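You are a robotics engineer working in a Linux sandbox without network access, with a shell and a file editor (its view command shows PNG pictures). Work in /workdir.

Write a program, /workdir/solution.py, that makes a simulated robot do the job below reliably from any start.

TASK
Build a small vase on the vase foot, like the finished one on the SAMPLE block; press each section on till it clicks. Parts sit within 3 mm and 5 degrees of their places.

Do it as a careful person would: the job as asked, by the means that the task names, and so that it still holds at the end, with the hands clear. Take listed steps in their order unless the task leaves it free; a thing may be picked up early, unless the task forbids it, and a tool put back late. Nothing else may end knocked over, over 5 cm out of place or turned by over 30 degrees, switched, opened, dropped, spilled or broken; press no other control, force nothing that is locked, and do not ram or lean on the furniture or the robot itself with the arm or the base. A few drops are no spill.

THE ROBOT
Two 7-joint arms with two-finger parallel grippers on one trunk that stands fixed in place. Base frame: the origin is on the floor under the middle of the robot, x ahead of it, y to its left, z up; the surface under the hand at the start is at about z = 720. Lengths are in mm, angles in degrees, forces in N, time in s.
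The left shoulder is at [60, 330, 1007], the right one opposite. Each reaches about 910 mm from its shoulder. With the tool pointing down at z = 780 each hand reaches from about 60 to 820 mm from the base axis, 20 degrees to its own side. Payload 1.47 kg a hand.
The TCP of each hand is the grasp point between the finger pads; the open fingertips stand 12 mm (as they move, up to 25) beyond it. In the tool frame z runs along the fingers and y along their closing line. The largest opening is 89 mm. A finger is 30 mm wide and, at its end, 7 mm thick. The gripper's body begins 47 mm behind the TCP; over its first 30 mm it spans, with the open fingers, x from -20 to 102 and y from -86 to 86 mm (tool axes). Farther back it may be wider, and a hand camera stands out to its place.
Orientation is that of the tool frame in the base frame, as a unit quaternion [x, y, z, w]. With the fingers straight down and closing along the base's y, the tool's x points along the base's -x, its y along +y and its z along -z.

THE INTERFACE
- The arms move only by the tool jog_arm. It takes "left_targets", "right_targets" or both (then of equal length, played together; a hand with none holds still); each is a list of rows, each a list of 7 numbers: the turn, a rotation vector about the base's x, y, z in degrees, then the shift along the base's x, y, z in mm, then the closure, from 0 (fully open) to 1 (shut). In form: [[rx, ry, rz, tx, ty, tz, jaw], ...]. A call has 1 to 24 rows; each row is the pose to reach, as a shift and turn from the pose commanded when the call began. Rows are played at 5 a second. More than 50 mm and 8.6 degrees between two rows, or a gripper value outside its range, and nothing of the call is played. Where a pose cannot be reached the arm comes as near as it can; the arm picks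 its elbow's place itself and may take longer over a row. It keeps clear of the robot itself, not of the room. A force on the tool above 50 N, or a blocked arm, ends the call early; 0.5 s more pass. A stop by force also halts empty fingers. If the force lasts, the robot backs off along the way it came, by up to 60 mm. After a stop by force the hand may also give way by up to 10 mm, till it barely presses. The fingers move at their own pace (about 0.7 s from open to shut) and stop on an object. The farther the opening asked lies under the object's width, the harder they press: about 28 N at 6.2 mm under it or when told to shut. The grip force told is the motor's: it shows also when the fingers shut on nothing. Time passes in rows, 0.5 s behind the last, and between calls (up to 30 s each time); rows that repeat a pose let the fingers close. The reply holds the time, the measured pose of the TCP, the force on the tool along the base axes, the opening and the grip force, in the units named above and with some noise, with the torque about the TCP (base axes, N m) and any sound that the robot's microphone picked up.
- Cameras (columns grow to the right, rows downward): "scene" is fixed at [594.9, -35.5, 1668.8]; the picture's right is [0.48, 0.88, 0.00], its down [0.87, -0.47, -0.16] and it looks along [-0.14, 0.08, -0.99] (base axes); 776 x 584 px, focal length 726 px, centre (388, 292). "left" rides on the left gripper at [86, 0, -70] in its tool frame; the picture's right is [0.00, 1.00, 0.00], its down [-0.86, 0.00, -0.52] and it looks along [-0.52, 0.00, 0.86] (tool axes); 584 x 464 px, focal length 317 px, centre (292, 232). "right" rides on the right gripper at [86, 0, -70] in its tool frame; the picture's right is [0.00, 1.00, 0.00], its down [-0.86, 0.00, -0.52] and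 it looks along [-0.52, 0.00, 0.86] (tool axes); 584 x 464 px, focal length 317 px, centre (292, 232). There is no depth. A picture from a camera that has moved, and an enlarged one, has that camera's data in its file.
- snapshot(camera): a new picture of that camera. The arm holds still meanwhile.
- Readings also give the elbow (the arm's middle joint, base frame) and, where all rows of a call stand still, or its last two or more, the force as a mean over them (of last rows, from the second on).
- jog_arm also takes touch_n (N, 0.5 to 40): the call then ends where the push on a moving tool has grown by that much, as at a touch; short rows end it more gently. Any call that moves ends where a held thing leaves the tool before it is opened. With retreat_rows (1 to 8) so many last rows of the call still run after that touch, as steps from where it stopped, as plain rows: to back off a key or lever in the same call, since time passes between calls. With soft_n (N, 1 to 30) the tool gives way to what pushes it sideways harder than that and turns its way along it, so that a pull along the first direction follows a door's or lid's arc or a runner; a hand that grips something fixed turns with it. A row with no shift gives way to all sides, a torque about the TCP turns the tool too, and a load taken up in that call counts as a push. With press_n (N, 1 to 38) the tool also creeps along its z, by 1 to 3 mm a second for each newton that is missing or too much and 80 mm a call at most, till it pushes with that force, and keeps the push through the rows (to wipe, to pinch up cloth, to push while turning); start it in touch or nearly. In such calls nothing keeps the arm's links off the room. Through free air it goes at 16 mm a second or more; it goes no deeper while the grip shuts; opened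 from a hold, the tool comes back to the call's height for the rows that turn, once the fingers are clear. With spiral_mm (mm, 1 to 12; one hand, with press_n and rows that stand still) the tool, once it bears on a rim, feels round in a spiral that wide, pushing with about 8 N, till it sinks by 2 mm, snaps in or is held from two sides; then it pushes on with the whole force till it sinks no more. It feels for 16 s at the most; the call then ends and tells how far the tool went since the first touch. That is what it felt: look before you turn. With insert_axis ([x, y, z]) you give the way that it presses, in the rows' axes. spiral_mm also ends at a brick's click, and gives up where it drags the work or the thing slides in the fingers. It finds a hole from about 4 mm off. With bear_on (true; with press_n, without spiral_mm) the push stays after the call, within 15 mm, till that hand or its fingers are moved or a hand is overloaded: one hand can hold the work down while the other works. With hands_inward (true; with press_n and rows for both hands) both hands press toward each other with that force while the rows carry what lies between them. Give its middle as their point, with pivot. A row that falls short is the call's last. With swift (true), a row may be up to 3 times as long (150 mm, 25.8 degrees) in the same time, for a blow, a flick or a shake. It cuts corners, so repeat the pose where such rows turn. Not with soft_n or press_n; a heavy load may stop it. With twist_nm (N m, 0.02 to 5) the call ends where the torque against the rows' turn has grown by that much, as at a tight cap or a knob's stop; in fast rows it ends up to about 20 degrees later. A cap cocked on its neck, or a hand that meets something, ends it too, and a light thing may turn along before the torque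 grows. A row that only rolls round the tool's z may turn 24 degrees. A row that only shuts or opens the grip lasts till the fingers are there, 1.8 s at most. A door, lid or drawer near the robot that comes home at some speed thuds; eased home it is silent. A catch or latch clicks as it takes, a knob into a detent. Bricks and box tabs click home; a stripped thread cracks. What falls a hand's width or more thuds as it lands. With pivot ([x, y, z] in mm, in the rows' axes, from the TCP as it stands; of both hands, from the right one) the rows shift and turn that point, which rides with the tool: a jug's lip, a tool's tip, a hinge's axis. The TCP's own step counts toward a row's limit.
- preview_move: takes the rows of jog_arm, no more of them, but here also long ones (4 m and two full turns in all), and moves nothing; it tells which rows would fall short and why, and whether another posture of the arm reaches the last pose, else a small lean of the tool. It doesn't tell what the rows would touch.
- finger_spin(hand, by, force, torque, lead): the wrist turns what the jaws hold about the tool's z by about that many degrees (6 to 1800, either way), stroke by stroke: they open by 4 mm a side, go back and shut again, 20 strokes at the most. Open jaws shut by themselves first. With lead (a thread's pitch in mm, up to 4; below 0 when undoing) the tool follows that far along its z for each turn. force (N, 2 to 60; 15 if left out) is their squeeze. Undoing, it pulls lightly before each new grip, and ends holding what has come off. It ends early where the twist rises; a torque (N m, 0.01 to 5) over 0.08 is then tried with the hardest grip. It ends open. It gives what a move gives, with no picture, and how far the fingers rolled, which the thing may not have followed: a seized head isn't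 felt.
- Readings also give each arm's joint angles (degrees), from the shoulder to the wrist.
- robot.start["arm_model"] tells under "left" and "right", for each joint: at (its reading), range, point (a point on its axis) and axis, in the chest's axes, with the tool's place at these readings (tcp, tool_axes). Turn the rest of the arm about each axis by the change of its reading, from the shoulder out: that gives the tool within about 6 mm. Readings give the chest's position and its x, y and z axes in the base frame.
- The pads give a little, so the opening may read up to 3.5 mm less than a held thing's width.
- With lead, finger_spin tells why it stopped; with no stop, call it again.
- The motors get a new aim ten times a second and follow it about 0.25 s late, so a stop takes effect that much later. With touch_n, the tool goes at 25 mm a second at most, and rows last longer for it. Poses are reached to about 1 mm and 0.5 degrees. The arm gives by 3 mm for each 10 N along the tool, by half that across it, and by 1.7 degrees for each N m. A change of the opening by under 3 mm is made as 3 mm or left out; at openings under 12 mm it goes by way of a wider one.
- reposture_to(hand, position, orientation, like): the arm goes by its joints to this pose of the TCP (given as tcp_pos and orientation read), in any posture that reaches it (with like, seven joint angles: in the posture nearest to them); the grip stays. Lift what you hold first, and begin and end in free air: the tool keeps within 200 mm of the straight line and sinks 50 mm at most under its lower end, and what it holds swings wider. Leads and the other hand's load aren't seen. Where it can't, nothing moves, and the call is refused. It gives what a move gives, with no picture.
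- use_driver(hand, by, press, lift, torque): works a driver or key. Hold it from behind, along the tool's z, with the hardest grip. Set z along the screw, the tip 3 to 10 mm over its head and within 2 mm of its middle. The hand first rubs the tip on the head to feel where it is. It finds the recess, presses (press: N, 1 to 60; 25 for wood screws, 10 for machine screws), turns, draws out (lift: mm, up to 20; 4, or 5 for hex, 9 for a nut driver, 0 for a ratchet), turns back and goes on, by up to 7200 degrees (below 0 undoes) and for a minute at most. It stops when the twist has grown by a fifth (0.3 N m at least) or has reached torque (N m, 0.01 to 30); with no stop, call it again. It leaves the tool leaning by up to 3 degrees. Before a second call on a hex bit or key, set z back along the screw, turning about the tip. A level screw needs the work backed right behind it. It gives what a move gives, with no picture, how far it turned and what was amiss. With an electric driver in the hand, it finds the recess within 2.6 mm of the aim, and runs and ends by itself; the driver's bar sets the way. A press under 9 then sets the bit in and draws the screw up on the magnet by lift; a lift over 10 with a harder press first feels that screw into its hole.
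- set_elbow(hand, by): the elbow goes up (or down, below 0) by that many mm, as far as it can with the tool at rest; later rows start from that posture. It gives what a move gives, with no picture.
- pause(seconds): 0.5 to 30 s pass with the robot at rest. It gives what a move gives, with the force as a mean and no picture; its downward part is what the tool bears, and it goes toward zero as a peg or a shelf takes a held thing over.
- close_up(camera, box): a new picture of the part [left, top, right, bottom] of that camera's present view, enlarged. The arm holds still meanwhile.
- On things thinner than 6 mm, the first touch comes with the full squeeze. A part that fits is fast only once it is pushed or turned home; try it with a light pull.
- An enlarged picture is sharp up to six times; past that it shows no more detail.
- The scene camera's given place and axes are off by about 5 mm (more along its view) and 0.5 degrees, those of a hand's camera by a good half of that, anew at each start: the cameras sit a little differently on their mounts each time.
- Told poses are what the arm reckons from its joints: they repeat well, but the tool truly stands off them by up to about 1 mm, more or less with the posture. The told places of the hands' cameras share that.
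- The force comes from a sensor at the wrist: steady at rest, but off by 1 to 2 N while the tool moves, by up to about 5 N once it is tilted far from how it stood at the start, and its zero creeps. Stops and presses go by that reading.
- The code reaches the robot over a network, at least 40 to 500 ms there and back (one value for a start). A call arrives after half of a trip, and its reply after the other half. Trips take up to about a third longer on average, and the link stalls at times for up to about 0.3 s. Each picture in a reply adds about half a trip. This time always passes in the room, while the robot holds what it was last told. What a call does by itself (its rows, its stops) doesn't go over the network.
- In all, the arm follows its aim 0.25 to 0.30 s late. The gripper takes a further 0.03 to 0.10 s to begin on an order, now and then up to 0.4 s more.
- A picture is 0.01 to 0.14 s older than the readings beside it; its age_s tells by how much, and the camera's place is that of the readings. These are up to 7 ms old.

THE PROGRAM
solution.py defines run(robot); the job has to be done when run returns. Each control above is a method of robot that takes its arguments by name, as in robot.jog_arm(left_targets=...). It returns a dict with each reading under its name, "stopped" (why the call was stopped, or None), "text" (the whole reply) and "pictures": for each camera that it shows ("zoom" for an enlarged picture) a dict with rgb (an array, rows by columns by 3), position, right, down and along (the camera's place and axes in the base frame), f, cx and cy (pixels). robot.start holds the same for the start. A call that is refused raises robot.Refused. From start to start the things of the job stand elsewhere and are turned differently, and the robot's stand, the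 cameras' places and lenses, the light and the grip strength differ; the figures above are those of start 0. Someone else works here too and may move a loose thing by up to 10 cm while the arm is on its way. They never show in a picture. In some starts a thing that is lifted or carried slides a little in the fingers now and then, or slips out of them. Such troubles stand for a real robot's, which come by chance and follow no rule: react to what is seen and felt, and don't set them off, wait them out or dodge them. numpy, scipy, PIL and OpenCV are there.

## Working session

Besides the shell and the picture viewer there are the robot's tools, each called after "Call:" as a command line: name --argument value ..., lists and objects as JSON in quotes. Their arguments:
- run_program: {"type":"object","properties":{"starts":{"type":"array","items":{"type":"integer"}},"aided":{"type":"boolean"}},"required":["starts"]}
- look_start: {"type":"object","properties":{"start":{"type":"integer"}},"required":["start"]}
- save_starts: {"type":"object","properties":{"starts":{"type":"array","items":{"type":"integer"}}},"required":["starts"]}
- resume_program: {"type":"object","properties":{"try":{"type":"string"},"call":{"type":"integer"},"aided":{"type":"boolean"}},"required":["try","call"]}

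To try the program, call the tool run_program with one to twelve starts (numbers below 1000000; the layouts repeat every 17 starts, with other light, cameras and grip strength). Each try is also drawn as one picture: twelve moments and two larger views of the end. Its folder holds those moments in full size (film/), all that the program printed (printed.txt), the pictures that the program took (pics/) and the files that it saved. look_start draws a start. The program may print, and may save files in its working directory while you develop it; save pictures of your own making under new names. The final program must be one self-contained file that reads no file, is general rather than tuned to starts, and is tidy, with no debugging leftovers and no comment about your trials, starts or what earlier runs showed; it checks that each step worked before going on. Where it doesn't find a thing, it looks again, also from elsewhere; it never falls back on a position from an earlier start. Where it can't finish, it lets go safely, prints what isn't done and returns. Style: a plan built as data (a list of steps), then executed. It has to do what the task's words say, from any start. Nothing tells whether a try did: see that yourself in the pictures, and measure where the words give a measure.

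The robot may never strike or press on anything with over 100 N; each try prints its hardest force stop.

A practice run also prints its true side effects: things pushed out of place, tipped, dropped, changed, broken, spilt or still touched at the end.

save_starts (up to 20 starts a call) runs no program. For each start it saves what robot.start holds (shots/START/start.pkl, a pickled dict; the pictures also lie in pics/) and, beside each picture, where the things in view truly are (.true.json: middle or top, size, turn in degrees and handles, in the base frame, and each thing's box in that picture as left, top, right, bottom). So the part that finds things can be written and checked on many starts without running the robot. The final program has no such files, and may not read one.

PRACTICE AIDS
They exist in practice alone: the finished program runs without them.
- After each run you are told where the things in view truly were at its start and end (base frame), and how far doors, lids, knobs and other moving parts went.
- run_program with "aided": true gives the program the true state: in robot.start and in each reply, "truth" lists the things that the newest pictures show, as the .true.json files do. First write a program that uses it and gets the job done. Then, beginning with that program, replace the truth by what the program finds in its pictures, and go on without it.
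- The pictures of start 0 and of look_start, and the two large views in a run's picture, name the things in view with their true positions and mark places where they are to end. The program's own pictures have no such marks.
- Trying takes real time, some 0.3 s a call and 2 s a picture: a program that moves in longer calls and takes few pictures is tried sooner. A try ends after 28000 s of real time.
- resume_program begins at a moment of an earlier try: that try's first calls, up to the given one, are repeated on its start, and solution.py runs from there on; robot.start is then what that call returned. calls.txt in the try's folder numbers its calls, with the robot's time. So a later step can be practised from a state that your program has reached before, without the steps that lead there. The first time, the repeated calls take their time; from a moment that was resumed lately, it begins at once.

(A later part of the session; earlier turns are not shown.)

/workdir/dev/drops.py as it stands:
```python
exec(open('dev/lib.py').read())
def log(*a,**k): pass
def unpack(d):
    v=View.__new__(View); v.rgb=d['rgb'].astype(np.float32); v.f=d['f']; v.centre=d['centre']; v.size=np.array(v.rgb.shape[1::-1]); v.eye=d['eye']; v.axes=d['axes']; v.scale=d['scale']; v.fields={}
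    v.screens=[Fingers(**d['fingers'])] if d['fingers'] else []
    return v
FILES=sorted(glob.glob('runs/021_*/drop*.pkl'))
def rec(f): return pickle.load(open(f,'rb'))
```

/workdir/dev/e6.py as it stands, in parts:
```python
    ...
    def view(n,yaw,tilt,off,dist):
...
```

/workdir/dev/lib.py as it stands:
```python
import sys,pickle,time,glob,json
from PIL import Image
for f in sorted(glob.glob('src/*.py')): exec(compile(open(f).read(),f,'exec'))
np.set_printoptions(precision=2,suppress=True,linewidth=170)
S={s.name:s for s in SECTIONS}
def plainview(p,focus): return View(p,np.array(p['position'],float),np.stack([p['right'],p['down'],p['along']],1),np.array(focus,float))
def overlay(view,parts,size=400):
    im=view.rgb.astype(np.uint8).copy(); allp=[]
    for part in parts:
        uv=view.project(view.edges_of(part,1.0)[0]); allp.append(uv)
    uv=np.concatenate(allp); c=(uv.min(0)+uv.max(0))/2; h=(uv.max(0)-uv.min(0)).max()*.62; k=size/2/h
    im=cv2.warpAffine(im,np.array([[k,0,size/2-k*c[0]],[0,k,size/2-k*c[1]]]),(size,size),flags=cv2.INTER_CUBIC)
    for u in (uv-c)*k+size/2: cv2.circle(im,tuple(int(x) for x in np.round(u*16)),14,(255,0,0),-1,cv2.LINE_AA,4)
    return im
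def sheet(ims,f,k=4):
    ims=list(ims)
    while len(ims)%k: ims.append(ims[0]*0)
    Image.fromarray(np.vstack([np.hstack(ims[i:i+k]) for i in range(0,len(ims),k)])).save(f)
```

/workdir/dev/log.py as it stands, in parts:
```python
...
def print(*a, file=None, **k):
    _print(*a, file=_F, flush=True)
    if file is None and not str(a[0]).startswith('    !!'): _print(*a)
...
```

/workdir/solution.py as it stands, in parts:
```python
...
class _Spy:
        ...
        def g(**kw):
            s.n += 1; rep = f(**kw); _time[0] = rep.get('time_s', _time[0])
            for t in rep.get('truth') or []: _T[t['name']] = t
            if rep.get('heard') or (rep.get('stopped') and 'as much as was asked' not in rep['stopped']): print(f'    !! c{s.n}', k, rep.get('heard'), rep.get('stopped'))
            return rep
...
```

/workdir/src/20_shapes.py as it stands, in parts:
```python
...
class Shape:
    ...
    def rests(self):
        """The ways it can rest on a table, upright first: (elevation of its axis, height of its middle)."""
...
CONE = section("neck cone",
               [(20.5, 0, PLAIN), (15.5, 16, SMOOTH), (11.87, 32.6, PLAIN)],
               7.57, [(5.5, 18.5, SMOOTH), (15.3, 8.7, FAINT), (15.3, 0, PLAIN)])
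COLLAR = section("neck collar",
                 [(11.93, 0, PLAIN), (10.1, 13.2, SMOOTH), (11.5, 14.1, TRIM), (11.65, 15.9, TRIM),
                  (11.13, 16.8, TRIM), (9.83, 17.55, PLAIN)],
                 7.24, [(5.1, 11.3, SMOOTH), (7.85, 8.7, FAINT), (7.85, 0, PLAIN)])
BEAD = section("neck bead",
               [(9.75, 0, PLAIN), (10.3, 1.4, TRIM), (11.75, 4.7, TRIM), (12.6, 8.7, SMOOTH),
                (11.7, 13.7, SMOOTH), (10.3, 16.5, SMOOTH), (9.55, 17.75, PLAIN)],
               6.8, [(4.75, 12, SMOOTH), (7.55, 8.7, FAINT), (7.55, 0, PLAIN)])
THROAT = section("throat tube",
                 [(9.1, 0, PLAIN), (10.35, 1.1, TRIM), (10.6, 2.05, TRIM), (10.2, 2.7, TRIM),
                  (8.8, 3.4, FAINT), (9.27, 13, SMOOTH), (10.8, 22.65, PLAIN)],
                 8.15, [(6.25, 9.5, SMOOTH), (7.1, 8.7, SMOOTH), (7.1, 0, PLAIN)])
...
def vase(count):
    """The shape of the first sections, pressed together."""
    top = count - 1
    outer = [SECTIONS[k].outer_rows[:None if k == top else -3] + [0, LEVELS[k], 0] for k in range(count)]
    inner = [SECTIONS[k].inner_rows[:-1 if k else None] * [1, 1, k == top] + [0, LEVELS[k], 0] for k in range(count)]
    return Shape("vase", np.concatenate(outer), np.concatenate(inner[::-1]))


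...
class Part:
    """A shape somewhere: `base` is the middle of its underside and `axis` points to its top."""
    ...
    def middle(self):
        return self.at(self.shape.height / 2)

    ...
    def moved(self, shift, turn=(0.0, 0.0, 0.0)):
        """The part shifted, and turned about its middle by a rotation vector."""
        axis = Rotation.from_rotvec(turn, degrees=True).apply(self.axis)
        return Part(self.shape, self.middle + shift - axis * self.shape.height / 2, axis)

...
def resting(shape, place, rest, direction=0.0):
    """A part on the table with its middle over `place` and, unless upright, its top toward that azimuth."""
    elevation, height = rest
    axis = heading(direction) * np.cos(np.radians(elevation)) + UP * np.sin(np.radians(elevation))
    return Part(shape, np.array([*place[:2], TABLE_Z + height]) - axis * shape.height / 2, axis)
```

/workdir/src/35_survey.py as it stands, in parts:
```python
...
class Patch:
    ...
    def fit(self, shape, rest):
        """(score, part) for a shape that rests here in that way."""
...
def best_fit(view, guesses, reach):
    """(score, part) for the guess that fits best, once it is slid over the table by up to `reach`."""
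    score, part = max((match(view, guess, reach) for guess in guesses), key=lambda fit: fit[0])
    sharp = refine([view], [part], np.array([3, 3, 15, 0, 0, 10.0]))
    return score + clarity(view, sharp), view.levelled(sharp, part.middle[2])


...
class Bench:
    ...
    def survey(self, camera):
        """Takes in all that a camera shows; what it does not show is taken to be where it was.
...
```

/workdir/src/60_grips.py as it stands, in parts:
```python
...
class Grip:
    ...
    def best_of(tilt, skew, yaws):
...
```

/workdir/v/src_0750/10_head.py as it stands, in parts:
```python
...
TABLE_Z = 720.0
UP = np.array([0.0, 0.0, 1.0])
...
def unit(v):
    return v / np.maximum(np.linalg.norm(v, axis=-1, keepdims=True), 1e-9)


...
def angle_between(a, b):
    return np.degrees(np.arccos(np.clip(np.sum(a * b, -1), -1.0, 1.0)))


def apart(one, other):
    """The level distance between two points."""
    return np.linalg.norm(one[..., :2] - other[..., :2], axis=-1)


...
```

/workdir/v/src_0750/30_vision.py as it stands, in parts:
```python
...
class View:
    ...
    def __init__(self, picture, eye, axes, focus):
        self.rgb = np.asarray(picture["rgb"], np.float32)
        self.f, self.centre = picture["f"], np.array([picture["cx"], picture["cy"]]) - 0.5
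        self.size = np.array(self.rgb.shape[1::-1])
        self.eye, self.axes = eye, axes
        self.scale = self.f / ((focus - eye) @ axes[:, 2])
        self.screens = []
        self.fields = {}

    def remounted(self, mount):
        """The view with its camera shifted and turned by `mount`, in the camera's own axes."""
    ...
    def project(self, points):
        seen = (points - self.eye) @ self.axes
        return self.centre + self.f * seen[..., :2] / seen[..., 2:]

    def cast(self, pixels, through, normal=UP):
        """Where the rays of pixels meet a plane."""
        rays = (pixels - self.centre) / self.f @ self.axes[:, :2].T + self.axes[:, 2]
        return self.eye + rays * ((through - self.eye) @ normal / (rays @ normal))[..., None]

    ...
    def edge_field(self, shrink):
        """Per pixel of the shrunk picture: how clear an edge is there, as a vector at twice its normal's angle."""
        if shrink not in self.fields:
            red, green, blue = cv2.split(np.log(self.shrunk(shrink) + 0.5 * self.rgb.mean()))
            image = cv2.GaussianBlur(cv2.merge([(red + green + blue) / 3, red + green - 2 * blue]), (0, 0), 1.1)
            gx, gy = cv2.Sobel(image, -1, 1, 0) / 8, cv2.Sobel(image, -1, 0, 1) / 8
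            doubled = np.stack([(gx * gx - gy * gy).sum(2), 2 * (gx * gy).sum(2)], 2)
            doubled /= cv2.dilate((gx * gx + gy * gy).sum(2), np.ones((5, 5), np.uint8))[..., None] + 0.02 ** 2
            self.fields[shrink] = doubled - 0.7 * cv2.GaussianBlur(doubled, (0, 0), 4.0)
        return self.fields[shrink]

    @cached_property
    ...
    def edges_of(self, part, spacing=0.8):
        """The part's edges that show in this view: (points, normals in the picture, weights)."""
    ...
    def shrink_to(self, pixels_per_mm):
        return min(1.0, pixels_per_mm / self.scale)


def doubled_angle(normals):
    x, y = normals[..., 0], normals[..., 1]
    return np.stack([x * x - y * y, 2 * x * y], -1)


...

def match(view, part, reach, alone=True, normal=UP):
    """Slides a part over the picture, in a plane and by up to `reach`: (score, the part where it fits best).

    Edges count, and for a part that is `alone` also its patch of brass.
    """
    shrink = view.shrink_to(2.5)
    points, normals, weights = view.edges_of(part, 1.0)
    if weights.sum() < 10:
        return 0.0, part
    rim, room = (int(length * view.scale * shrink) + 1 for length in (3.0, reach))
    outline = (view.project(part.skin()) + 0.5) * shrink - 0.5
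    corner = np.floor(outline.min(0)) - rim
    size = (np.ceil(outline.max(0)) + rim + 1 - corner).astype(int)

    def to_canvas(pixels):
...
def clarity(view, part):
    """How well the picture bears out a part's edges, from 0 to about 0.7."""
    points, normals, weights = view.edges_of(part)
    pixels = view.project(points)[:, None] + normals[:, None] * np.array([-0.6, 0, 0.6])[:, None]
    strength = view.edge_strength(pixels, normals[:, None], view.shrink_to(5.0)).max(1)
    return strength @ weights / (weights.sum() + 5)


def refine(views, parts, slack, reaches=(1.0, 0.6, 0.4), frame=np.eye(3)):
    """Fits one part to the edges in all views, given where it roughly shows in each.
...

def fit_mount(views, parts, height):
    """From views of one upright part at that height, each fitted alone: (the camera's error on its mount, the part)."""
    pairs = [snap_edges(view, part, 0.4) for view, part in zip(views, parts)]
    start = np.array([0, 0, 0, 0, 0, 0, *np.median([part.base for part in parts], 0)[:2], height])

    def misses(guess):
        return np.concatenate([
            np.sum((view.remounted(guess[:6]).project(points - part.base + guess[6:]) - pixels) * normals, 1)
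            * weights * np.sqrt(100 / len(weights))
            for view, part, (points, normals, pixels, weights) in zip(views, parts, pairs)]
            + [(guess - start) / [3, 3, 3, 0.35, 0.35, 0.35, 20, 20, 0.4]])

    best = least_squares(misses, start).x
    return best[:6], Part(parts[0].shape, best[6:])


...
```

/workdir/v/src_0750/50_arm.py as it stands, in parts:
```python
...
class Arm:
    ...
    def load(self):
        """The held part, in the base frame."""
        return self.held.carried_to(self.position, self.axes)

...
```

```bash
cd /workdir && python3 - <<'E'
p='/workdir/src/30_vision.py'; s=open(p).read()
s=s.replace('def match(view, part, reach, alone=True, normal=UP):','def match(view, part, reach, alone=True, normal=UP, pixels_per_mm=2.5):')
s=s.replace('''    shrink = view.shrink_to(2.5)
    points, normals, weights = view.edges_of(part, 1.0)''','''    shrink = view.shrink_to(pixels_per_mm)
    points, normals, weights = view.edges_of(part, 2.5 / pixels_per_mm)''')
open(p,'w').write(s)
E
cat > v/f1.py <<'E'
exec(open('dev/drops.py').read())
def attitudes(shape, middle, step):
    for elevation in np.arange(-90,91,step):
        for turn in np.linspace(0,360,max(round(360*np.cos(np.radians(elevation))/step),1),endpoint=False):
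            yield resting(shape, middle, (elevation, middle[2]-TABLE_Z), turn)
def polish(view, part, ppm):
    for step, ppm in ((6, 1.5*ppm), (2.5, 2.5)):
        f=part.frame
        guesses=[part.moved(0, step*(a*f[:,0]+b*f[:,1])) for a in (-1,0,1) for b in (-1,0,1)]
        score, part = max((match(view,g,4,False,unit(view.eye-g.middle),ppm) for g in guesses), key=lambda f:f[0])
    part=refine([view],[part],np.array([2,2,3,4,4,4.]))
    return clarity(view,part),part
def candidates(view, shape, place, reach, n=8):
    ppm=32/np.hypot(shape.radius,shape.height/2)
    fits=sorted((match(view,g,reach,True,UP,ppm) for g in attitudes(shape,place,15)),key=lambda f:-f[0])
    out=[]
    for sc,p in fits:
        if all(angle_between(p.axis,q.axis)>20 or np.linalg.norm(p.middle-q.middle)>6 for _,q in out): out.append((sc,p))
        if len(out)==n: break
    return [(sc,*polish(view,p,ppm)) for sc,p in out]
if __name__=='__main__':
  rng=np.random.default_rng(0); ims=[]
  for i in (eval(sys.argv[1])):
    r=rec(FILES[i]); sh=S[r['name']]; t=r['truth'][r['name']]; c=np.array(t['centre'])-r['error']
    v=unpack(r['zoom']); t0=time.time()
    place=v.cast(v.project(c),(TABLE_Z+18)*UP)+rng.uniform(-8,8,3)*[1,1,0]
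    cs=candidates(v,sh,place,25)
    ok=[abs(p.lean-t['tilt'])<8 and np.linalg.norm(v.project(p.middle)-v.project(c))/v.scale<7 for _,_,p in cs]
    print(i,sh.name,t['tilt'],round(time.time()-t0,1),' '.join(f"{'*' if o else ''}{a:.2f}/{b:.2f}/{p.lean:.0f}" for o,(a,b,p) in zip(ok,cs)),flush=True)
E
export OMP_NUM_THREADS=1; (python3 v/f1.py "range(0,55,2)" > v/a.txt & python3 v/f1.py "range(1,55,2)" > v/b.txt; wait); cat v/a.txt v/b.txt | sort -n | cut -c1-130
```

```text
0 shoulder ring 180 2.5 *0.90/0.60/180 0.63/0.42/146 0.57/0.24/26 0.53/0.16/11 0.51/0.42/147 0.48/0.21/36 0.47/0.17/136 0.46/0.15/
1 fluted mouth 157 1.7 0.66/0.30/22 0.58/0.39/170 0.56/0.32/37 *0.53/0.62/157 0.51/0.30/7 0.51/0.25/75 0.45/0.28/68 0.45/0.34/25
2 neck cone 105 1.8 *0.58/0.52/105 0.57/0.29/56 0.57/0.25/74 0.43/0.19/96 0.42/0.30/95 0.41/0.19/88 0.41/0.26/81 0.40/0.16/131
3 neck bead 72 2.1 *0.58/0.45/70 0.52/0.29/138 0.50/0.28/116 0.50/0.28/166 0.49/0.21/123 0.49/0.32/108 0.47/0.29/126 0.47/0.16/139
4 belly ring 0 2.4 0.64/0.41/173 *0.63/0.35/5 0.48/0.23/169 0.46/0.22/171 0.43/0.18/134 0.43/0.17/139 0.43/0.16/135 0.42/0.21/25
5 lower belly cup 0 2.5 0.68/0.36/152 *0.62/0.59/1 0.58/0.29/179 0.57/0.19/48 0.57/0.24/154 0.56/0.19/48 0.55/0.24/154 0.55/0.19/1
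6 neck collar 97 2.4 *0.47/0.44/96 0.38/0.19/130 *0.31/0.14/99 0.29/0.19/81 0.29/0.13/45 0.29/0.15/148 0.28/0.25/70 0.28/0.24/69
7 throat tube 86 2.3 *0.63/0.52/87 0.59/0.37/114 *0.52/0.27/90 0.47/0.22/65 0.46/0.24/71 0.41/0.17/121 0.38/0.20/139 0.37/0.20/56
8 fluted mouth 0 1.9 *0.63/0.63/0 0.50/0.40/147 0.46/0.52/12 0.45/0.28/102 0.44/0.32/169 0.43/0.23/90 0.40/0.38/49 0.39/0.54/11
9 shoulder ring 0 2.4 *0.70/0.58/0 0.50/0.28/156 0.50/0.15/30 0.45/0.19/155 0.45/0.16/27 0.44/0.12/41 0.44/0.16/25 0.43/0.18/90
10 neck bead 114 2.3 *0.63/0.49/112 0.48/0.21/102 0.48/0.19/33 0.47/0.21/155 0.47/0.32/97 0.47/0.26/85 *0.46/0.31/122 0.46/0.34/87
11 lower belly cup 68 2.7 0.51/0.35/89 *0.47/0.56/68 0.38/0.13/110 0.37/0.12/118 0.36/0.09/31 0.36/0.11/126 0.36/0.18/114 0.36/0.1
12 belly ring 88 2.4 *0.52/0.49/89 *0.40/0.35/87 0.36/0.18/78 0.34/0.10/114 0.34/0.11/102 0.32/0.12/105 0.31/0.10/121 0.31/0.11/10
13 neck cone 0 2.1 *0.74/0.60/0 0.50/0.20/156 0.48/0.21/149 0.47/0.18/33 0.47/0.22/169 0.46/0.20/141 0.46/0.22/175 0.45/0.15/45
14 neck collar 0 1.9 *0.51/0.53/0 0.37/0.39/149 0.35/0.19/154 0.35/0.17/102 0.35/0.17/59 0.34/0.16/76 0.34/0.20/145 0.34/0.19/61
15 neck bead 71 2.1 *0.56/0.44/72 0.45/0.22/128 0.41/0.22/59 0.38/0.16/91 *0.38/0.24/76 *0.38/0.29/71 0.38/0.21/156 0.38/0.22/105
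16 fluted mouth 63 1.7 *0.59/0.43/65 *0.57/0.43/65 0.57/0.22/142 0.52/0.22/98 *0.51/0.24/65 0.51/0.21/105 0.49/0.19/164 0.48/0.22/
17 neck collar 0 2.0 *0.56/0.54/0 0.42/0.35/179 0.41/0.15/142 0.39/0.44/150 0.37/0.25/167 0.35/0.12/52 0.35/0.27/146 0.34/0.24/157
18 shoulder ring 0 2.2 *0.73/0.62/0 0.53/0.23/146 0.52/0.17/25 0.51/0.19/160 0.50/0.19/157 0.48/0.11/42 0.48/0.17/171 0.48/0.18/72
19 neck bead 180 2.0 *0.77/0.51/179 0.62/0.35/6 0.59/0.32/151 0.57/0.34/151 0.55/0.34/156 0.53/0.36/158 0.53/0.28/121 0.53/0.37/15
20 belly ring 143 2.7 *0.52/0.53/143 0.52/0.24/167 *0.49/0.53/143 0.46/0.22/31 0.44/0.23/153 *0.43/0.19/150 0.43/0.20/29 0.43/0.16
21 fluted mouth 12 1.7 *0.57/0.64/12 0.52/0.19/76 0.50/0.38/158 0.46/0.16/66 0.46/0.24/96 *0.46/0.64/12 0.45/0.52/1 0.45/0.26/63
22 lower belly cup 180 3.0 *0.68/0.58/180 0.51/0.23/47 0.50/0.15/37 0.49/0.15/111 0.48/0.17/24 0.48/0.17/22 0.48/0.16/123 0.46/0.2
23 neck collar 97 2.4 *0.57/0.42/96 0.44/0.21/150 *0.41/0.22/92 0.38/0.19/144 0.35/0.15/104 0.35/0.20/32 0.34/0.13/32 0.34/0.14/13
24 throat tube 180 2.5 *0.61/0.55/179 0.46/0.27/149 0.46/0.26/10 0.41/0.26/141 0.41/0.21/157 0.40/0.33/156 0.39/0.26/144 0.39/0.10
25 neck cone 105 2.3 *0.58/0.49/104 0.41/0.28/80 0.36/0.25/74 0.36/0.18/82 0.35/0.27/102 0.35/0.15/140 0.35/0.16/93 0.34/0.14/108
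26 neck collar 97 2.5 *0.71/0.45/92 0.44/0.30/85 *0.32/0.22/99 0.31/0.17/150 0.31/0.14/143 0.31/0.31/85 0.31/0.12/121 0.30/0.13/12
27 fluted mouth 63 2.0 *0.57/0.47/61 0.54/0.16/134 0.51/0.20/168 0.50/0.20/90 0.49/0.20/97 0.49/0.33/85 0.48/0.33/107 0.46/0.12/65
28 fluted mouth 11 2.0 *0.68/0.62/9 0.61/0.38/172 *0.49/0.61/12 *0.48/0.62/8 *0.47/0.61/10 *0.44/0.54/19 *0.43/0.62/9 0.41/0.34/17
29 neck bead 0 2.6 *0.67/0.50/0 0.54/0.40/165 0.52/0.41/164 0.51/0.28/141 0.50/0.32/154 0.49/0.23/105 0.49/0.26/30 0.49/0.25/93
30 belly ring 27 2.8 *0.55/0.47/26 0.47/0.23/165 0.47/0.24/117 0.46/0.26/158 0.44/0.20/58 *0.44/0.18/34 0.44/0.34/110 0.44/0.18/13
31 lower belly cup 180 3.1 *0.64/0.62/180 0.51/0.25/129 0.48/0.19/31 0.46/0.18/144 0.46/0.18/36 0.45/0.22/40 0.45/0.20/138 0.45/0.
32 shoulder ring 44 2.8 *0.57/0.43/43 0.50/0.24/171 0.45/0.23/139 0.44/0.22/171 0.41/0.24/142 0.41/0.25/78 *0.40/0.41/43 0.40/0.18
33 neck bead 0 2.5 *0.67/0.51/1 0.55/0.41/179 0.52/0.31/155 0.51/0.27/92 0.51/0.33/154 0.50/0.31/156 0.50/0.26/108 0.49/0.30/141
34 throat tube 86 2.5 *0.64/0.47/86 0.50/0.22/68 0.49/0.30/87 0.47/0.22/76 0.43/0.18/126 0.42/0.32/108 *0.42/0.29/85 0.41/0.15/43
35 fluted mouth 163 1.9 *0.55/0.51/164 0.53/0.31/42 0.47/0.43/76 0.46/0.30/84 0.45/0.31/160 0.45/0.35/152 0.45/0.35/108 0.44/0.26/
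36 fluted mouth 0 1.8 *0.77/0.67/0 0.61/0.34/151 0.55/0.25/105 *0.50/0.67/1 0.50/0.32/166 *0.49/0.67/0 *0.49/0.67/2 0.47/0.26/42
37 lower belly cup 69 2.7 0.53/0.25/105 0.43/0.14/104 *0.42/0.47/69 0.39/0.12/133 0.39/0.09/57 0.39/0.10/111 *0.38/0.15/71 0.38/0.
38 neck cone 0 1.9 *0.76/0.58/0 0.54/0.22/161 0.52/0.22/150 0.50/0.22/148 0.50/0.23/165 0.49/0.22/35 0.48/0.30/143 0.48/0.19/28
39 shoulder ring 127 2.5 *0.57/0.51/127 0.55/0.17/73 0.52/0.18/61 0.50/0.12/123 0.50/0.13/54 0.49/0.16/22 0.48/0.15/146 0.48/0.13/
40 neck bead 0 2.1 *0.70/0.56/1 0.68/0.39/166 0.62/0.34/152 0.61/0.33/153 0.60/0.38/162 0.57/0.28/30 0.57/0.28/120 0.57/0.27/30
41 belly ring 0 2.6 *0.73/0.62/0 0.64/0.38/160 0.50/0.21/157 0.50/0.27/172 0.49/0.16/129 0.47/0.20/28 0.47/0.19/32 0.47/0.17/136
42 neck collar 0 2.2 *0.58/0.59/0 0.53/0.38/152 0.43/0.27/171 0.43/0.19/150 0.39/0.24/143 0.39/0.21/155 0.39/0.12/105 0.38/0.19/93
43 fluted mouth 180 1.8 *0.60/0.61/180 0.56/0.32/40 0.44/0.28/5 0.44/0.29/51 0.43/0.44/154 0.42/0.19/103 0.41/0.26/79 0.40/0.26/74
44 neck bead 113 2.3 0.55/0.31/55 *0.54/0.47/114 0.50/0.29/148 0.49/0.31/164 0.48/0.26/33 0.47/0.29/147 *0.46/0.20/119 0.46/0.25/9
45 lower belly cup 0 3.1 *0.68/0.59/0 0.56/0.31/167 0.48/0.22/40 0.48/0.28/20 0.47/0.26/161 0.47/0.25/23 0.46/0.22/25 0.45/0.27/26
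46 shoulder ring 179 2.3 *0.91/0.64/179 0.51/0.20/24 0.46/0.28/153 0.41/0.16/144 0.41/0.29/159 0.39/0.30/162 0.38/0.28/156 0.36/0.
47 neck cone 0 2.1 *0.52/0.57/0 0.39/0.34/163 0.39/0.23/91 0.39/0.26/170 0.36/0.15/24 0.35/0.26/171 0.34/0.14/57 0.34/0.21/88
48 neck bead 99 2.3 0.46/0.21/148 *0.44/0.31/96 0.42/0.19/18 0.42/0.24/89 0.41/0.15/43 0.41/0.17/110 0.40/0.20/34 0.40/0.15/50
49 belly ring 0 2.8 *0.63/0.59/0 0.53/0.40/161 0.44/0.29/157 0.43/0.21/161 0.41/0.23/165 0.40/0.20/136 0.39/0.17/43 0.39/0.22/129
50 neck collar 0 2.4 *0.49/0.51/0 0.46/0.26/155 0.44/0.34/168 0.42/0.25/149 0.40/0.25/159 0.37/0.25/170 0.36/0.25/159 0.35/0.22/15
51 throat tube 86 2.5 *0.67/0.47/87 0.53/0.31/108 *0.48/0.29/86 0.48/0.23/71 0.43/0.17/67 0.41/0.15/113 0.40/0.40/102 0.39/0.12/42
52 fluted mouth 0 2.0 *0.79/0.67/2 0.58/0.40/169 0.50/0.33/172 *0.48/0.61/6 *0.45/0.66/1 *0.44/0.67/3 *0.44/0.66/2 *0.43/0.62/3
53 neck bead 114 2.3 0.69/0.37/93 *0.61/0.48/113 0.54/0.30/90 0.53/0.27/73 0.52/0.32/99 0.51/0.25/159 0.50/0.21/138 0.49/0.19/31
54 fluted mouth 0 1.8 *0.75/0.64/0 0.63/0.37/152 *0.56/0.46/8 0.49/0.34/20 0.49/0.33/179 0.47/0.63/8 *0.46/0.63/7 0.44/0.27/104
```

```bash
cd /workdir && cat dev/t3.py | head -60; python3 - <<'E'
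import pickle
D=pickle.load(open('data/survey.pkl','rb')); print(list(D)); sc,out,T=D[17]; print(type(out),len(out), type(out[0]), [type(x) for x in out[0]] if isinstance(out[0],(list,tuple)) else out[0].keys())
E
```

```text
exec(open('dev/lib.py').read())
D=pickle.load(open('data/survey.pkl','rb')); F=pickle.load(open('data/fits.pkl','rb'))
names=list(S); V={n:[] for n in S}
for s in sorted(D):
    sc,out,T=D[s]; v0=plainview(sc,[500,0,730])
    ns=[n for n in names if n!='throat tube']
    uv=np.array([v0.project(F[s,n][0]+[0,0,S[n].height*.6]) for n in ns]); P=np.array([[*T[n]['centre'][:2],720+S[n].height*.6] for n in ns])
    def cam(x): return v0.eye+v0.axes@x[:3], v0.axes@Rotation.from_rotvec(x[3:],degrees=True).as_matrix()
    def res(x):
        e,R=cam(x); q=(P-e)@R
        return np.concatenate([(v0.centre+v0.f*q[:,:2]/q[:,2:]-uv).ravel()/.3,x/[5,5,10,.5,.5,.5]])
    r=least_squares(res,np.zeros(6)); print(s,r.x,np.abs(r.fun[:-6]).max().round(1))
    e,R=cam(r.x)
    for n in names:
        v=View(out[n],e,R,np.array(T[n]['centre'],float)); b,ax=F[s,n]; p=Part(S[n],b,ax)
        m=View(sc,e,R,p.base).cast(v0.project(p.middle),np.array([0,0,720+S[n].height/2 if n!='throat tube' else 730.4]))
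        if n=='throat tube': p=p.moved(0*m,np.cross(p.axis,UP)*3)
        V[n].append((v,p.moved(m-p.middle)))
d,T=pickle.load(open('runs/007_start0/e6.pkl','rb')); cal,pp=pickle.load(open('dev/cal0_0.pkl','rb'))
for n,p,_,_ in d:
    R=np.stack([p['right'],p['down'],p['along']],1); c=np.array(T[n]['centre'],float)
    v=View(p,p['position']+R@cal[:3],R@Rotation.from_rotvec(cal[3:],degrees=True).as_matrix(),c)
    if n=='throat tube': part=Part(THROAT,np.array([c[0],c[1],729.6])-heading(207.)*15.4,unit(heading(207.)+UP*.052))
    else: part=Part(S[n],np.array([c[0],c[1],720]))
    V[n].append((v,match(v,part,4,False)[1]))
ims=[]
for n in names:
    if sys.argv[1:] and not any(a in n for a in sys.argv[1:]): continue
    s=S[n]; O0=s.outline.copy(); O=O0.copy(); looks=s.looks; no=len(s.outer); nv=len(O); parts=[p for _,p in V[n]]
    for it,reach in enumerate((.9,.7,.5,.4,.4,.35)):
        s=Shape(n,[(*v,l) for v,l in zip(O[:no],looks[:no])],[(*v,l) for v,l in zip(O[no:],looks[no:])])
        obs=[]
        for k,(v,_) in enumerate(V[n]):
            p=refine([v],Part(s,parts[k].base,parts[k].axis),np.array([3,3,.02,0,0,0] if n!='throat tube' else [3,3,.1,.0,.0,5.]),(reach,)); parts[k]=p
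            pts,nn,px,w=snap_edges(v,p,reach); loc=(pts-p.base)@p.frame
            obs.append((v,p.base,p.frame,s.origin,np.arctan2(loc[:,1],loc[:,0]),nn,px,w))
        tie=[] if n=='fluted mouth' else [(no-4,no-3,1,0),(no-1,no,1,0),(no-3,no-2,0,0),(no,no+1,0,0),(no-1,no-4,1,8)]
        def res(x):
            Ox=x.reshape(-1,2); out=[]
            for v,b,Fm,org,tu,nn,px,w in obs:
                r=np.interp(org,np.arange(nv),Ox[:,0]); z=np.interp(org,np.arange(nv),Ox[:,1])
                e=((v.project(np.stack([r*np.cos(tu),r*np.sin(tu),z],1)@Fm.T+b)-px)*nn).sum(1)*w; out.append(e/(1+(e/.1)**2)**.25)
            return np.concatenate(out+[(Ox-O0).ravel()*.7,[Ox[0,1]*50,Ox[-1,1]*50],[(Ox[i,c]-Ox[j,c]-dd)*30 for i,j,c,dd in tie]])
        O=least_squares(res,O.ravel(),max_nfev=6).x.reshape(-1,2)
    print(n,np.mean([clarity(v,p) for (v,_),p in zip(V[n],parts)]).round(2)); print('  ',[(round(float(r),2),round(float(z),2)) for r,z in O])
    # per-circle visibility
    acc=[[] for _ in range(nv)]
    for (v,_),p in zip(V[n],parts):
        pts,nn,w=v.edges_of(p); org=s.origin; st=v.edge_strength(v.project(pts),nn,v.shrink_to(5))
        for k in range(nv):
            if (org==k).any(): acc[k].append(st[org==k].mean())
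    print('   vis',[round(float(np.mean(a)),2) if a else None for a in acc])
    ims+=[overlay(V[n][k][0],[parts[k]],300) for k in (0,1,2,3,4,5,6,7,8,9,-2,-1)]
sheet(ims,'v/a.png',6)
[32, 23, 33, 31, 26, 19, 17, 21, 28, 27, 29, 25, 18, 24, 22, 20, 30]Traceback (most recent call last):
  File "<stdin>", line 2, in <module>
KeyError: 0
```

```bash
cd /workdir && python3 - <<'E'
p='/workdir/src/30_vision.py'; s=open(p).read()
s=s.replace('''        self.screens = []
        self.fields = {}

    def remounted''','''        self.screens, self.accounted_for = [], []
        self.fields = {}

    def without(self, parts):
        """The view with the edges of these parts taken out."""
        view = copy(self)
        view.accounted_for, view.fields = parts, {}
        return view

    def remounted''')
s=s.replace('''            self.fields[shrink] = doubled - 0.7 * cv2.GaussianBlur(doubled, (0, 0), 4.0)
        return self.fields[shrink]
''','''            doubled -= 0.7 * cv2.GaussianBlur(doubled, (0, 0), 4.0)
            for part in self.accounted_for:
                points, normals, _ = self.edges_of(part, 0.5)
                known = np.zeros_like(doubled)
                columns, rows = ((self.project(points) + 0.5) * shrink).astype(int).T
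                known[rows, columns] = doubled_angle(normals)
                known = unit(cv2.blur(known, (5, 5)))
                doubled -= known * np.maximum(np.sum(known * doubled, 2, keepdims=True), 0)
            self.fields[shrink] = doubled
        return self.fields[shrink]
''')
s=s.replace('''def fit_mount(views, parts, height):''','''def best_of(fits):
    """Of (score, part) pairs, the one that scores highest."""
    return max(fits, key=lambda fit: fit[0], default=(0.0, None))


def free_fit(view, shape, place, reach):
    """(clarity, part) for a shape within `reach` of a place, in whatever attitude fits best."""
    coarse, starts = 32 / np.hypot(shape.radius, shape.height / 2), []
    guesses = [resting(shape, place, (elevation, place[2] - TABLE_Z), direction) for elevation in range(-90, 91, 15)
               for direction in np.linspace(0, 360, max(round(24 * np.cos(np.radians(elevation))), 1), endpoint=False)]
    for _, part in sorted((match(view, guess, reach, True, UP, coarse) for guess in guesses), key=lambda fit: -fit[0]):
        if all(angle_between(part.axis, other.axis) > 20 or apart(part.middle, other.middle) > 6 for other in starts[:8]):
            starts.append(part)

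    def polished(part):
        for step, fineness in ((6.0, 1.5 * coarse), (2.5, 2.5)):
            turned = [part.moved(0, part.frame @ [a, b, 0] * step) for a in (-1, 0, 1) for b in (-1, 0, 1)]
            part = best_of(match(view, guess, 4, False, UP, fineness) for guess in turned)[1]
        part = refine([view], [part], np.array([2, 2, 3, 4, 4, 4.0]))
        return clarity(view, part), part

    return best_of(polished(part) for part in starts[:8])


def fit_mount(views, parts, height):''')
open(p,'w').write(s)
p='/workdir/dev/drops.py'; s=open(p).read()
s=s.replace("v.fields={}","v.fields={}; v.accounted_for=[]")
open(p,'w').write(s)
E
cat > v/f2.py <<'E'
exec(open('dev/drops.py').read())
rng=np.random.default_rng(0)
if sys.argv[1]=='tp':
  for i in range(55):
    r=rec(FILES[i]); sh=S[r['name']]; t=r['truth'][r['name']]; c=np.array(t['centre'])-r['error']
    v=unpack(r['zoom']); t0=time.time()
    known=[]
    for n,(b,a) in r['loose'].items():
        p=Part(S[n],b-r['error'],a)
        if apart(p.middle,c)<80:
            sc,f=best_fit(v,[p],14)
            if sc>.5: known.append((sc,f))
    st=Part(vase(1),r['stack']-r['error'])
    if apart(st.middle,c)<80: known.append(best_fit(v,[st],14))
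    if not known: continue
    place=v.cast(v.project(c),(TABLE_Z+18)*UP)+rng.uniform(-8,8,3)*[1,1,0]
    a,p=free_fit(v,sh,place,25); b,q=free_fit(v.without([k[1] for k in known]),sh,place,25)
    ok=lambda p:'*' if abs(p.lean-t['tilt'])<8 and np.linalg.norm(v.project(p.middle)-v.project(c))/v.scale<7 else ' '
    print(i,sh.name,t['tilt'],f"{a:.2f}{ok(p)} {b:.2f}{ok(q)}",[(k[1].shape.name,round(k[0],2),round(apart(k[1].middle,c))) for k in known],flush=True)
else:
  D=pickle.load(open('data/survey.pkl','rb'))
  for s in list(D)[:4]:
    sc,out,T=D[s]
    for n in list(S)[1:]:
        c=np.array(T[n]['centre'],float); v=plainview(out[n],c); sh=S[n]
        rest=sh.rests[1 if sh is THROAT else 0]
        score,part=best_fit(v,[resting(sh,c,rest,d) for d in (range(0,360,10) if sh is THROAT else [0])],20)
        row=[]
        for w in (CONE,COLLAR,BEAD,THROAT):
            if w is sh: continue
            row.append(f"{w.name[-5:]} {free_fit(v,w,part.middle,20)[0]:.2f}>{free_fit(v.without([part]),w,part.middle,20)[0]:.2f}")
        print(s,n,round(score,2),row,flush=True)
E
export OMP_NUM_THREADS=1; (python3 v/f2.py tp > v/a.txt & python3 v/f2.py fp > v/b.txt; wait); cat v/a.txt v/b.txt | cut -c1-150
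```

```text
1 fluted mouth 157 0.62* 0.62* [('throat tube', np.float64(0.65), 35), ('vase', np.float64(1.03), 67)]
2 neck cone 105 0.52* 0.52* [('neck bead', np.float64(1.27), 61)]
3 neck bead 72 0.45* 0.43* [('belly ring', np.float64(1.07), 40)]
5 lower belly cup 0 0.59* 0.59* [('neck collar', np.float64(1.16), 60)]
7 throat tube 86 0.52* 0.52* [('neck cone', np.float64(1.34), 71), ('lower belly cup', np.float64(1.19), 67)]
8 fluted mouth 0 0.63* 0.60* [('vase', np.float64(1.0), 43)]
9 shoulder ring 0 0.58* 0.57* [('belly ring', np.float64(1.32), 57)]
10 neck bead 114 0.46* 0.46* [('shoulder ring', np.float64(1.3), 41)]
12 belly ring 88 0.49* 0.49* [('fluted mouth', np.float64(1.37), 67)]
13 neck cone 0 0.60* 0.60* [('neck collar', np.float64(1.2), 65)]
14 neck collar 0 0.54* 0.54* [('lower belly cup', np.float64(1.24), 50), ('neck cone', np.float64(1.41), 37)]
15 neck bead 71 0.44* 0.44* [('fluted mouth', np.float64(1.36), 29), ('vase', np.float64(0.8), 69)]
16 fluted mouth 63 0.44* 0.44* [('neck collar', np.float64(1.15), 74)]
17 neck collar 0 0.54* 0.54* [('fluted mouth', np.float64(0.55), 35), ('neck bead', np.float64(1.08), 31), ('vase', np.float64(1.12), 62)]
18 shoulder ring 0 0.62* 0.62* [('throat tube', np.float64(1.23), 81)]
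19 neck bead 180 0.51* 0.51* [('neck cone', np.float64(1.33), 30)]
20 belly ring 143 0.53* 0.52* [('vase', np.float64(1.02), 44)]
21 fluted mouth 12 0.64* 0.63* [('neck cone', np.float64(1.21), 32), ('lower belly cup', np.float64(1.32), 75), ('neck bead', np.float64(1.07), 30)]
23 neck collar 97 0.42* 0.42* [('throat tube', np.float64(1.06), 77)]
25 neck cone 105 0.49* 0.49* [('shoulder ring', np.float64(1.32), 42)]
28 fluted mouth 11 0.62* 0.62* [('belly ring', np.float64(1.18), 44)]
29 neck bead 0 0.50* 0.50* [('lower belly cup', np.float64(1.3), 62), ('vase', np.float64(1.15), 55)]
30 belly ring 27 0.47* 0.46* [('lower belly cup', np.float64(1.28), 57), ('throat tube', np.float64(0.68), 37), ('neck bead', np.float64(1.24), 67)]
32 shoulder ring 44 0.43* 0.36* [('neck bead', np.float64(1.24), 52), ('vase', np.float64(0.62), 22)]
33 neck bead 0 0.51* 0.51* [('belly ring', np.float64(1.26), 79)]
34 throat tube 86 0.47* 0.47* [('lower belly cup', np.float64(1.44), 45), ('neck bead', np.float64(1.24), 54)]
35 fluted mouth 163 0.43  0.43  [('lower belly cup', np.float64(0.93), 27), ('neck bead', np.float64(1.25), 69), ('throat tube', np.float64(0.88), 23)
37 lower belly cup 69 0.47* 0.47* [('neck bead', np.float64(1.14), 40), ('fluted mouth', np.float64(1.58), 64)]
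38 neck cone 0 0.58* 0.58* [('neck collar', np.float64(1.11), 32), ('fluted mouth', np.float64(1.43), 74)]
41 belly ring 0 0.62* 0.62* [('throat tube', np.float64(1.19), 58), ('fluted mouth', np.float64(1.42), 65), ('shoulder ring', np.float64(0.99), 63)]
44 neck bead 113 0.47* 0.47* [('belly ring', np.float64(1.39), 40)]
45 lower belly cup 0 0.59* 0.59* [('shoulder ring', np.float64(1.41), 66)]
46 shoulder ring 179 0.64* 0.64* [('belly ring', np.float64(1.28), 54), ('lower belly cup', np.float64(1.31), 80)]
47 neck cone 0 0.57* 0.31  [('neck collar', np.float64(1.12), 72), ('lower belly cup', np.float64(0.94), 16)]
48 neck bead 99 0.31* 0.31* [('fluted mouth', np.float64(1.51), 30)]
49 belly ring 0 0.59* 0.58* [('neck collar', np.float64(1.12), 40), ('lower belly cup', np.float64(0.82), 60), ('neck cone', np.float64(0.97), 54)]
51 throat tube 86 0.47* 0.47* [('lower belly cup', np.float64(1.28), 77), ('shoulder ring', np.float64(1.5), 67), ('neck cone', np.float64(1.3), 57)]
52 fluted mouth 0 0.67* 0.67* [('neck collar', np.float64(1.06), 56), ('throat tube', np.float64(1.19), 67)]
53 neck bead 114 0.48* 0.48* [('shoulder ring', np.float64(1.49), 76)]
32 lower belly cup 1.44 [' cone 0.18>0.12', 'ollar 0.25>0.13', ' bead 0.23>0.11', ' tube 0.23>0.11']
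32 belly ring 1.16 [' cone 0.16>0.11', 'ollar 0.27>0.13', ' bead 0.29>0.14', ' tube 0.27>0.08']
32 shoulder ring 1.42 [' cone 0.45>0.09', 'ollar 0.27>0.08', ' bead 0.36>0.10', ' tube 0.12>0.07']
32 neck cone 1.31 ['ollar 0.42>0.11', ' bead 0.25>0.11', ' tube 0.24>0.07']
32 neck collar 1.19 [' cone 0.21>0.09', ' bead 0.47>0.12', ' tube 0.31>0.09']
32 neck bead 1.19 [' cone 0.18>0.06', 'ollar 0.36>0.15', ' tube 0.29>0.12']
32 throat tube 1.26 [' cone 0.30>0.10', 'ollar 0.36>0.10', ' bead 0.36>0.16']
32 fluted mouth 1.5 [' cone 0.27>0.18', 'ollar 0.21>0.21', ' bead 0.24>0.25', ' tube 0.16>0.15']
23 lower belly cup 1.16 [' cone 0.19>0.13', 'ollar 0.27>0.09', ' bead 0.23>0.09', ' tube 0.14>0.14']
23 belly ring 1.05 [' cone 0.19>0.18', 'ollar 0.25>0.11', ' bead 0.22>0.14', ' tube 0.21>0.11']
23 shoulder ring 1.15 [' cone 0.38>0.12', 'ollar 0.27>0.16', ' bead 0.26>0.15', ' tube 0.19>0.14']
23 neck cone 1.16 ['ollar 0.30>0.20', ' bead 0.27>0.15', ' tube 0.23>0.13']
23 neck collar 1.07 [' cone 0.23>0.10', ' bead 0.44>0.14', ' tube 0.35>0.13']
23 neck bead 1.14 [' cone 0.24>0.11', 'ollar 0.38>0.10', ' tube 0.28>0.12']
23 throat tube 1.09 [' cone 0.23>0.14', 'ollar 0.31>0.24', ' bead 0.28>0.24']
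23 fluted mouth 1.28 [' cone 0.27>0.21', 'ollar 0.22>0.25', ' bead 0.32>0.27', ' tube 0.23>0.17']
33 lower belly cup 1.41 [' cone 0.15>0.04', 'ollar 0.25>0.07', ' bead 0.23>0.05', ' tube 0.22>0.06']
33 belly ring 1.38 [' cone 0.19>0.08', 'ollar 0.25>0.14', ' bead 0.20>0.10', ' tube 0.26>0.10']
33 shoulder ring 1.4 [' cone 0.42>0.06', 'ollar 0.25>0.09', ' bead 0.26>0.09', ' tube 0.19>0.09']
33 neck cone 1.4 ['ollar 0.44>0.11', ' bead 0.26>0.15', ' tube 0.25>0.09']
33 neck collar 1.24 [' cone 0.21>0.04', ' bead 0.38>0.06', ' tube 0.29>0.08']
33 neck bead 1.38 [' cone 0.18>0.14', 'ollar 0.34>0.18', ' tube 0.30>0.09']
33 throat tube 1.19 [' cone 0.19>0.13', 'ollar 0.28>0.19', ' bead 0.25>0.14']
33 fluted mouth 1.33 [' cone 0.21>0.17', 'ollar 0.24>0.24', ' bead 0.24>0.25', ' tube 0.15>0.19']
31 lower belly cup 1.36 [' cone 0.24>0.06', 'ollar 0.22>0.10', ' bead 0.23>0.10', ' tube 0.22>0.09']
31 belly ring 1.21 [' cone 0.14>0.10', 'ollar 0.25>0.11', ' bead 0.17>0.12', ' tube 0.22>0.06']
31 shoulder ring 1.38 [' cone 0.40>0.05', 'ollar 0.25>0.09', ' bead 0.24>0.13', ' tube 0.17>0.08']
31 neck cone 1.31 ['ollar 0.47>0.10', ' bead 0.25>0.10', ' tube 0.26>0.07']
31 neck collar 1.22 [' cone 0.22>0.06', ' bead 0.35>0.11', ' tube 0.34>0.08']
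31 neck bead 1.3 [' cone 0.22>0.31', 'ollar 0.39>0.09', ' tube 0.36>0.25']
31 throat tube 1.27 [' cone 0.20>0.08', 'ollar 0.26>0.07', ' bead 0.27>0.09']
31 fluted mouth 1.51 [' cone 0.25>0.15', 'ollar 0.42>0.21', ' bead 0.20>0.23', ' tube 0.16>0.13']
```

```bash
cd /workdir && python3 - <<'E'
p='/workdir/src/30_vision.py'; s=open(p).read()
old=s[s.index('def free_fit'):s.index('def fit_mount')]
new='''def free_fit(view, shape, place, reach, known):
    """(clarity, part) for a shape within `reach` of a place, in whatever attitude fits best.

    The edges of the `known` parts do not count for its clarity.
    """
    coarse, rest_of_view, starts = 32 / np.hypot(shape.radius, shape.height / 2), view.without(known), []
    guesses = [resting(shape, place, (elevation, place[2] - TABLE_Z), direction) for elevation in range(-90, 91, 15)
               for direction in np.linspace(0, 360, max(round(24 * np.cos(np.radians(elevation))), 1), endpoint=False)]
    for searched, count in ((rest_of_view, 8), (view, 14)):
        for _, part in sorted((match(searched, guess, reach, True, UP, coarse) for guess in guesses), key=lambda fit: -fit[0]):
            if len(starts) < count and all(angle_between(part.axis, other.axis) > 20 or apart(part.middle, other.middle) > 6
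                                           for other in starts):
                starts.append(part)

    def polished(part):
        for step, fineness in ((6.0, 1.5 * coarse), (2.5, 2.5)):
            turned = [part.moved(0, part.frame @ [a, b, 0] * step) for a in (-1, 0, 1) for b in (-1, 0, 1)]
            part = best_of(match(view, guess, 4, False, UP, fineness) for guess in turned)[1]
        part = refine([view], [part], np.array([2, 2, 3, 4, 4, 4.0]))
        return clarity(rest_of_view, part), part

    return best_of(map(polished, starts))


'''
s=s.replace(old,new); open(p,'w').write(s)
p='/workdir/v/f2.py'; s=open(p).read()
s=s.replace("a,p=free_fit(v,sh,place,25); b,q=free_fit(v.without([k[1] for k in known]),sh,place,25)","b,q=free_fit(v,sh,place,25,[k[1] for k in known]); a=clarity(v,q); p=q\n    if i in (1,32,35,47,48,30): ims.append(overlay(v,[q],400))")
s=s.replace("if sys.argv[1]=='tp':","ims=[]\nif sys.argv[1]=='tp':").replace("else:\n  D=","  sheet(ims,'v/a.png',3)\nelse:\n  D=")
s=s.replace("{free_fit(v,w,part.middle,20)[0]:.2f}>{free_fit(v.without([part]),w,part.middle,20)[0]:.2f}","{free_fit(v,w,part.middle,20,[part])[0]:.2f}").replace("[:4]","[4:7]")
open(p,'w').write(s)
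E
export OMP_NUM_THREADS=1; (python3 v/f2.py tp > v/a.txt & python3 v/f2.py fp > v/b.txt; wait); grep -E "^(1|30|32|35|47|48) " v/a.txt | cut -c1-150; grep -vc '\* .*\*' v/a.txt; grep -oE " 0\.[0-9]+'" v/b.txt | sort | tail -8 | tr '\n' ' '
```

```text
1 fluted mouth 157 0.62* 0.62* [('throat tube', np.float64(0.65), 35), ('vase', np.float64(1.03), 67)]
30 belly ring 27 0.47* 0.46* [('lower belly cup', np.float64(1.28), 57), ('throat tube', np.float64(0.68), 37), ('neck bead', np.float64(1.24), 67)]
32 shoulder ring 44 0.43* 0.35* [('neck bead', np.float64(1.24), 52), ('vase', np.float64(0.62), 22)]
35 fluted mouth 163 0.43  0.43  [('lower belly cup', np.float64(0.93), 27), ('neck bead', np.float64(1.25), 69), ('throat tube', np.float64(0.88), 23)
47 neck cone 0 0.57* 0.54* [('neck collar', np.float64(1.12), 72), ('lower belly cup', np.float64(0.94), 16)]
48 neck bead 99 0.31* 0.31* [('fluted mouth', np.float64(1.51), 30)]
1
 0.19'  0.20'  0.21'  0.21'  0.22'  0.22'  0.22'  0.23' 
```

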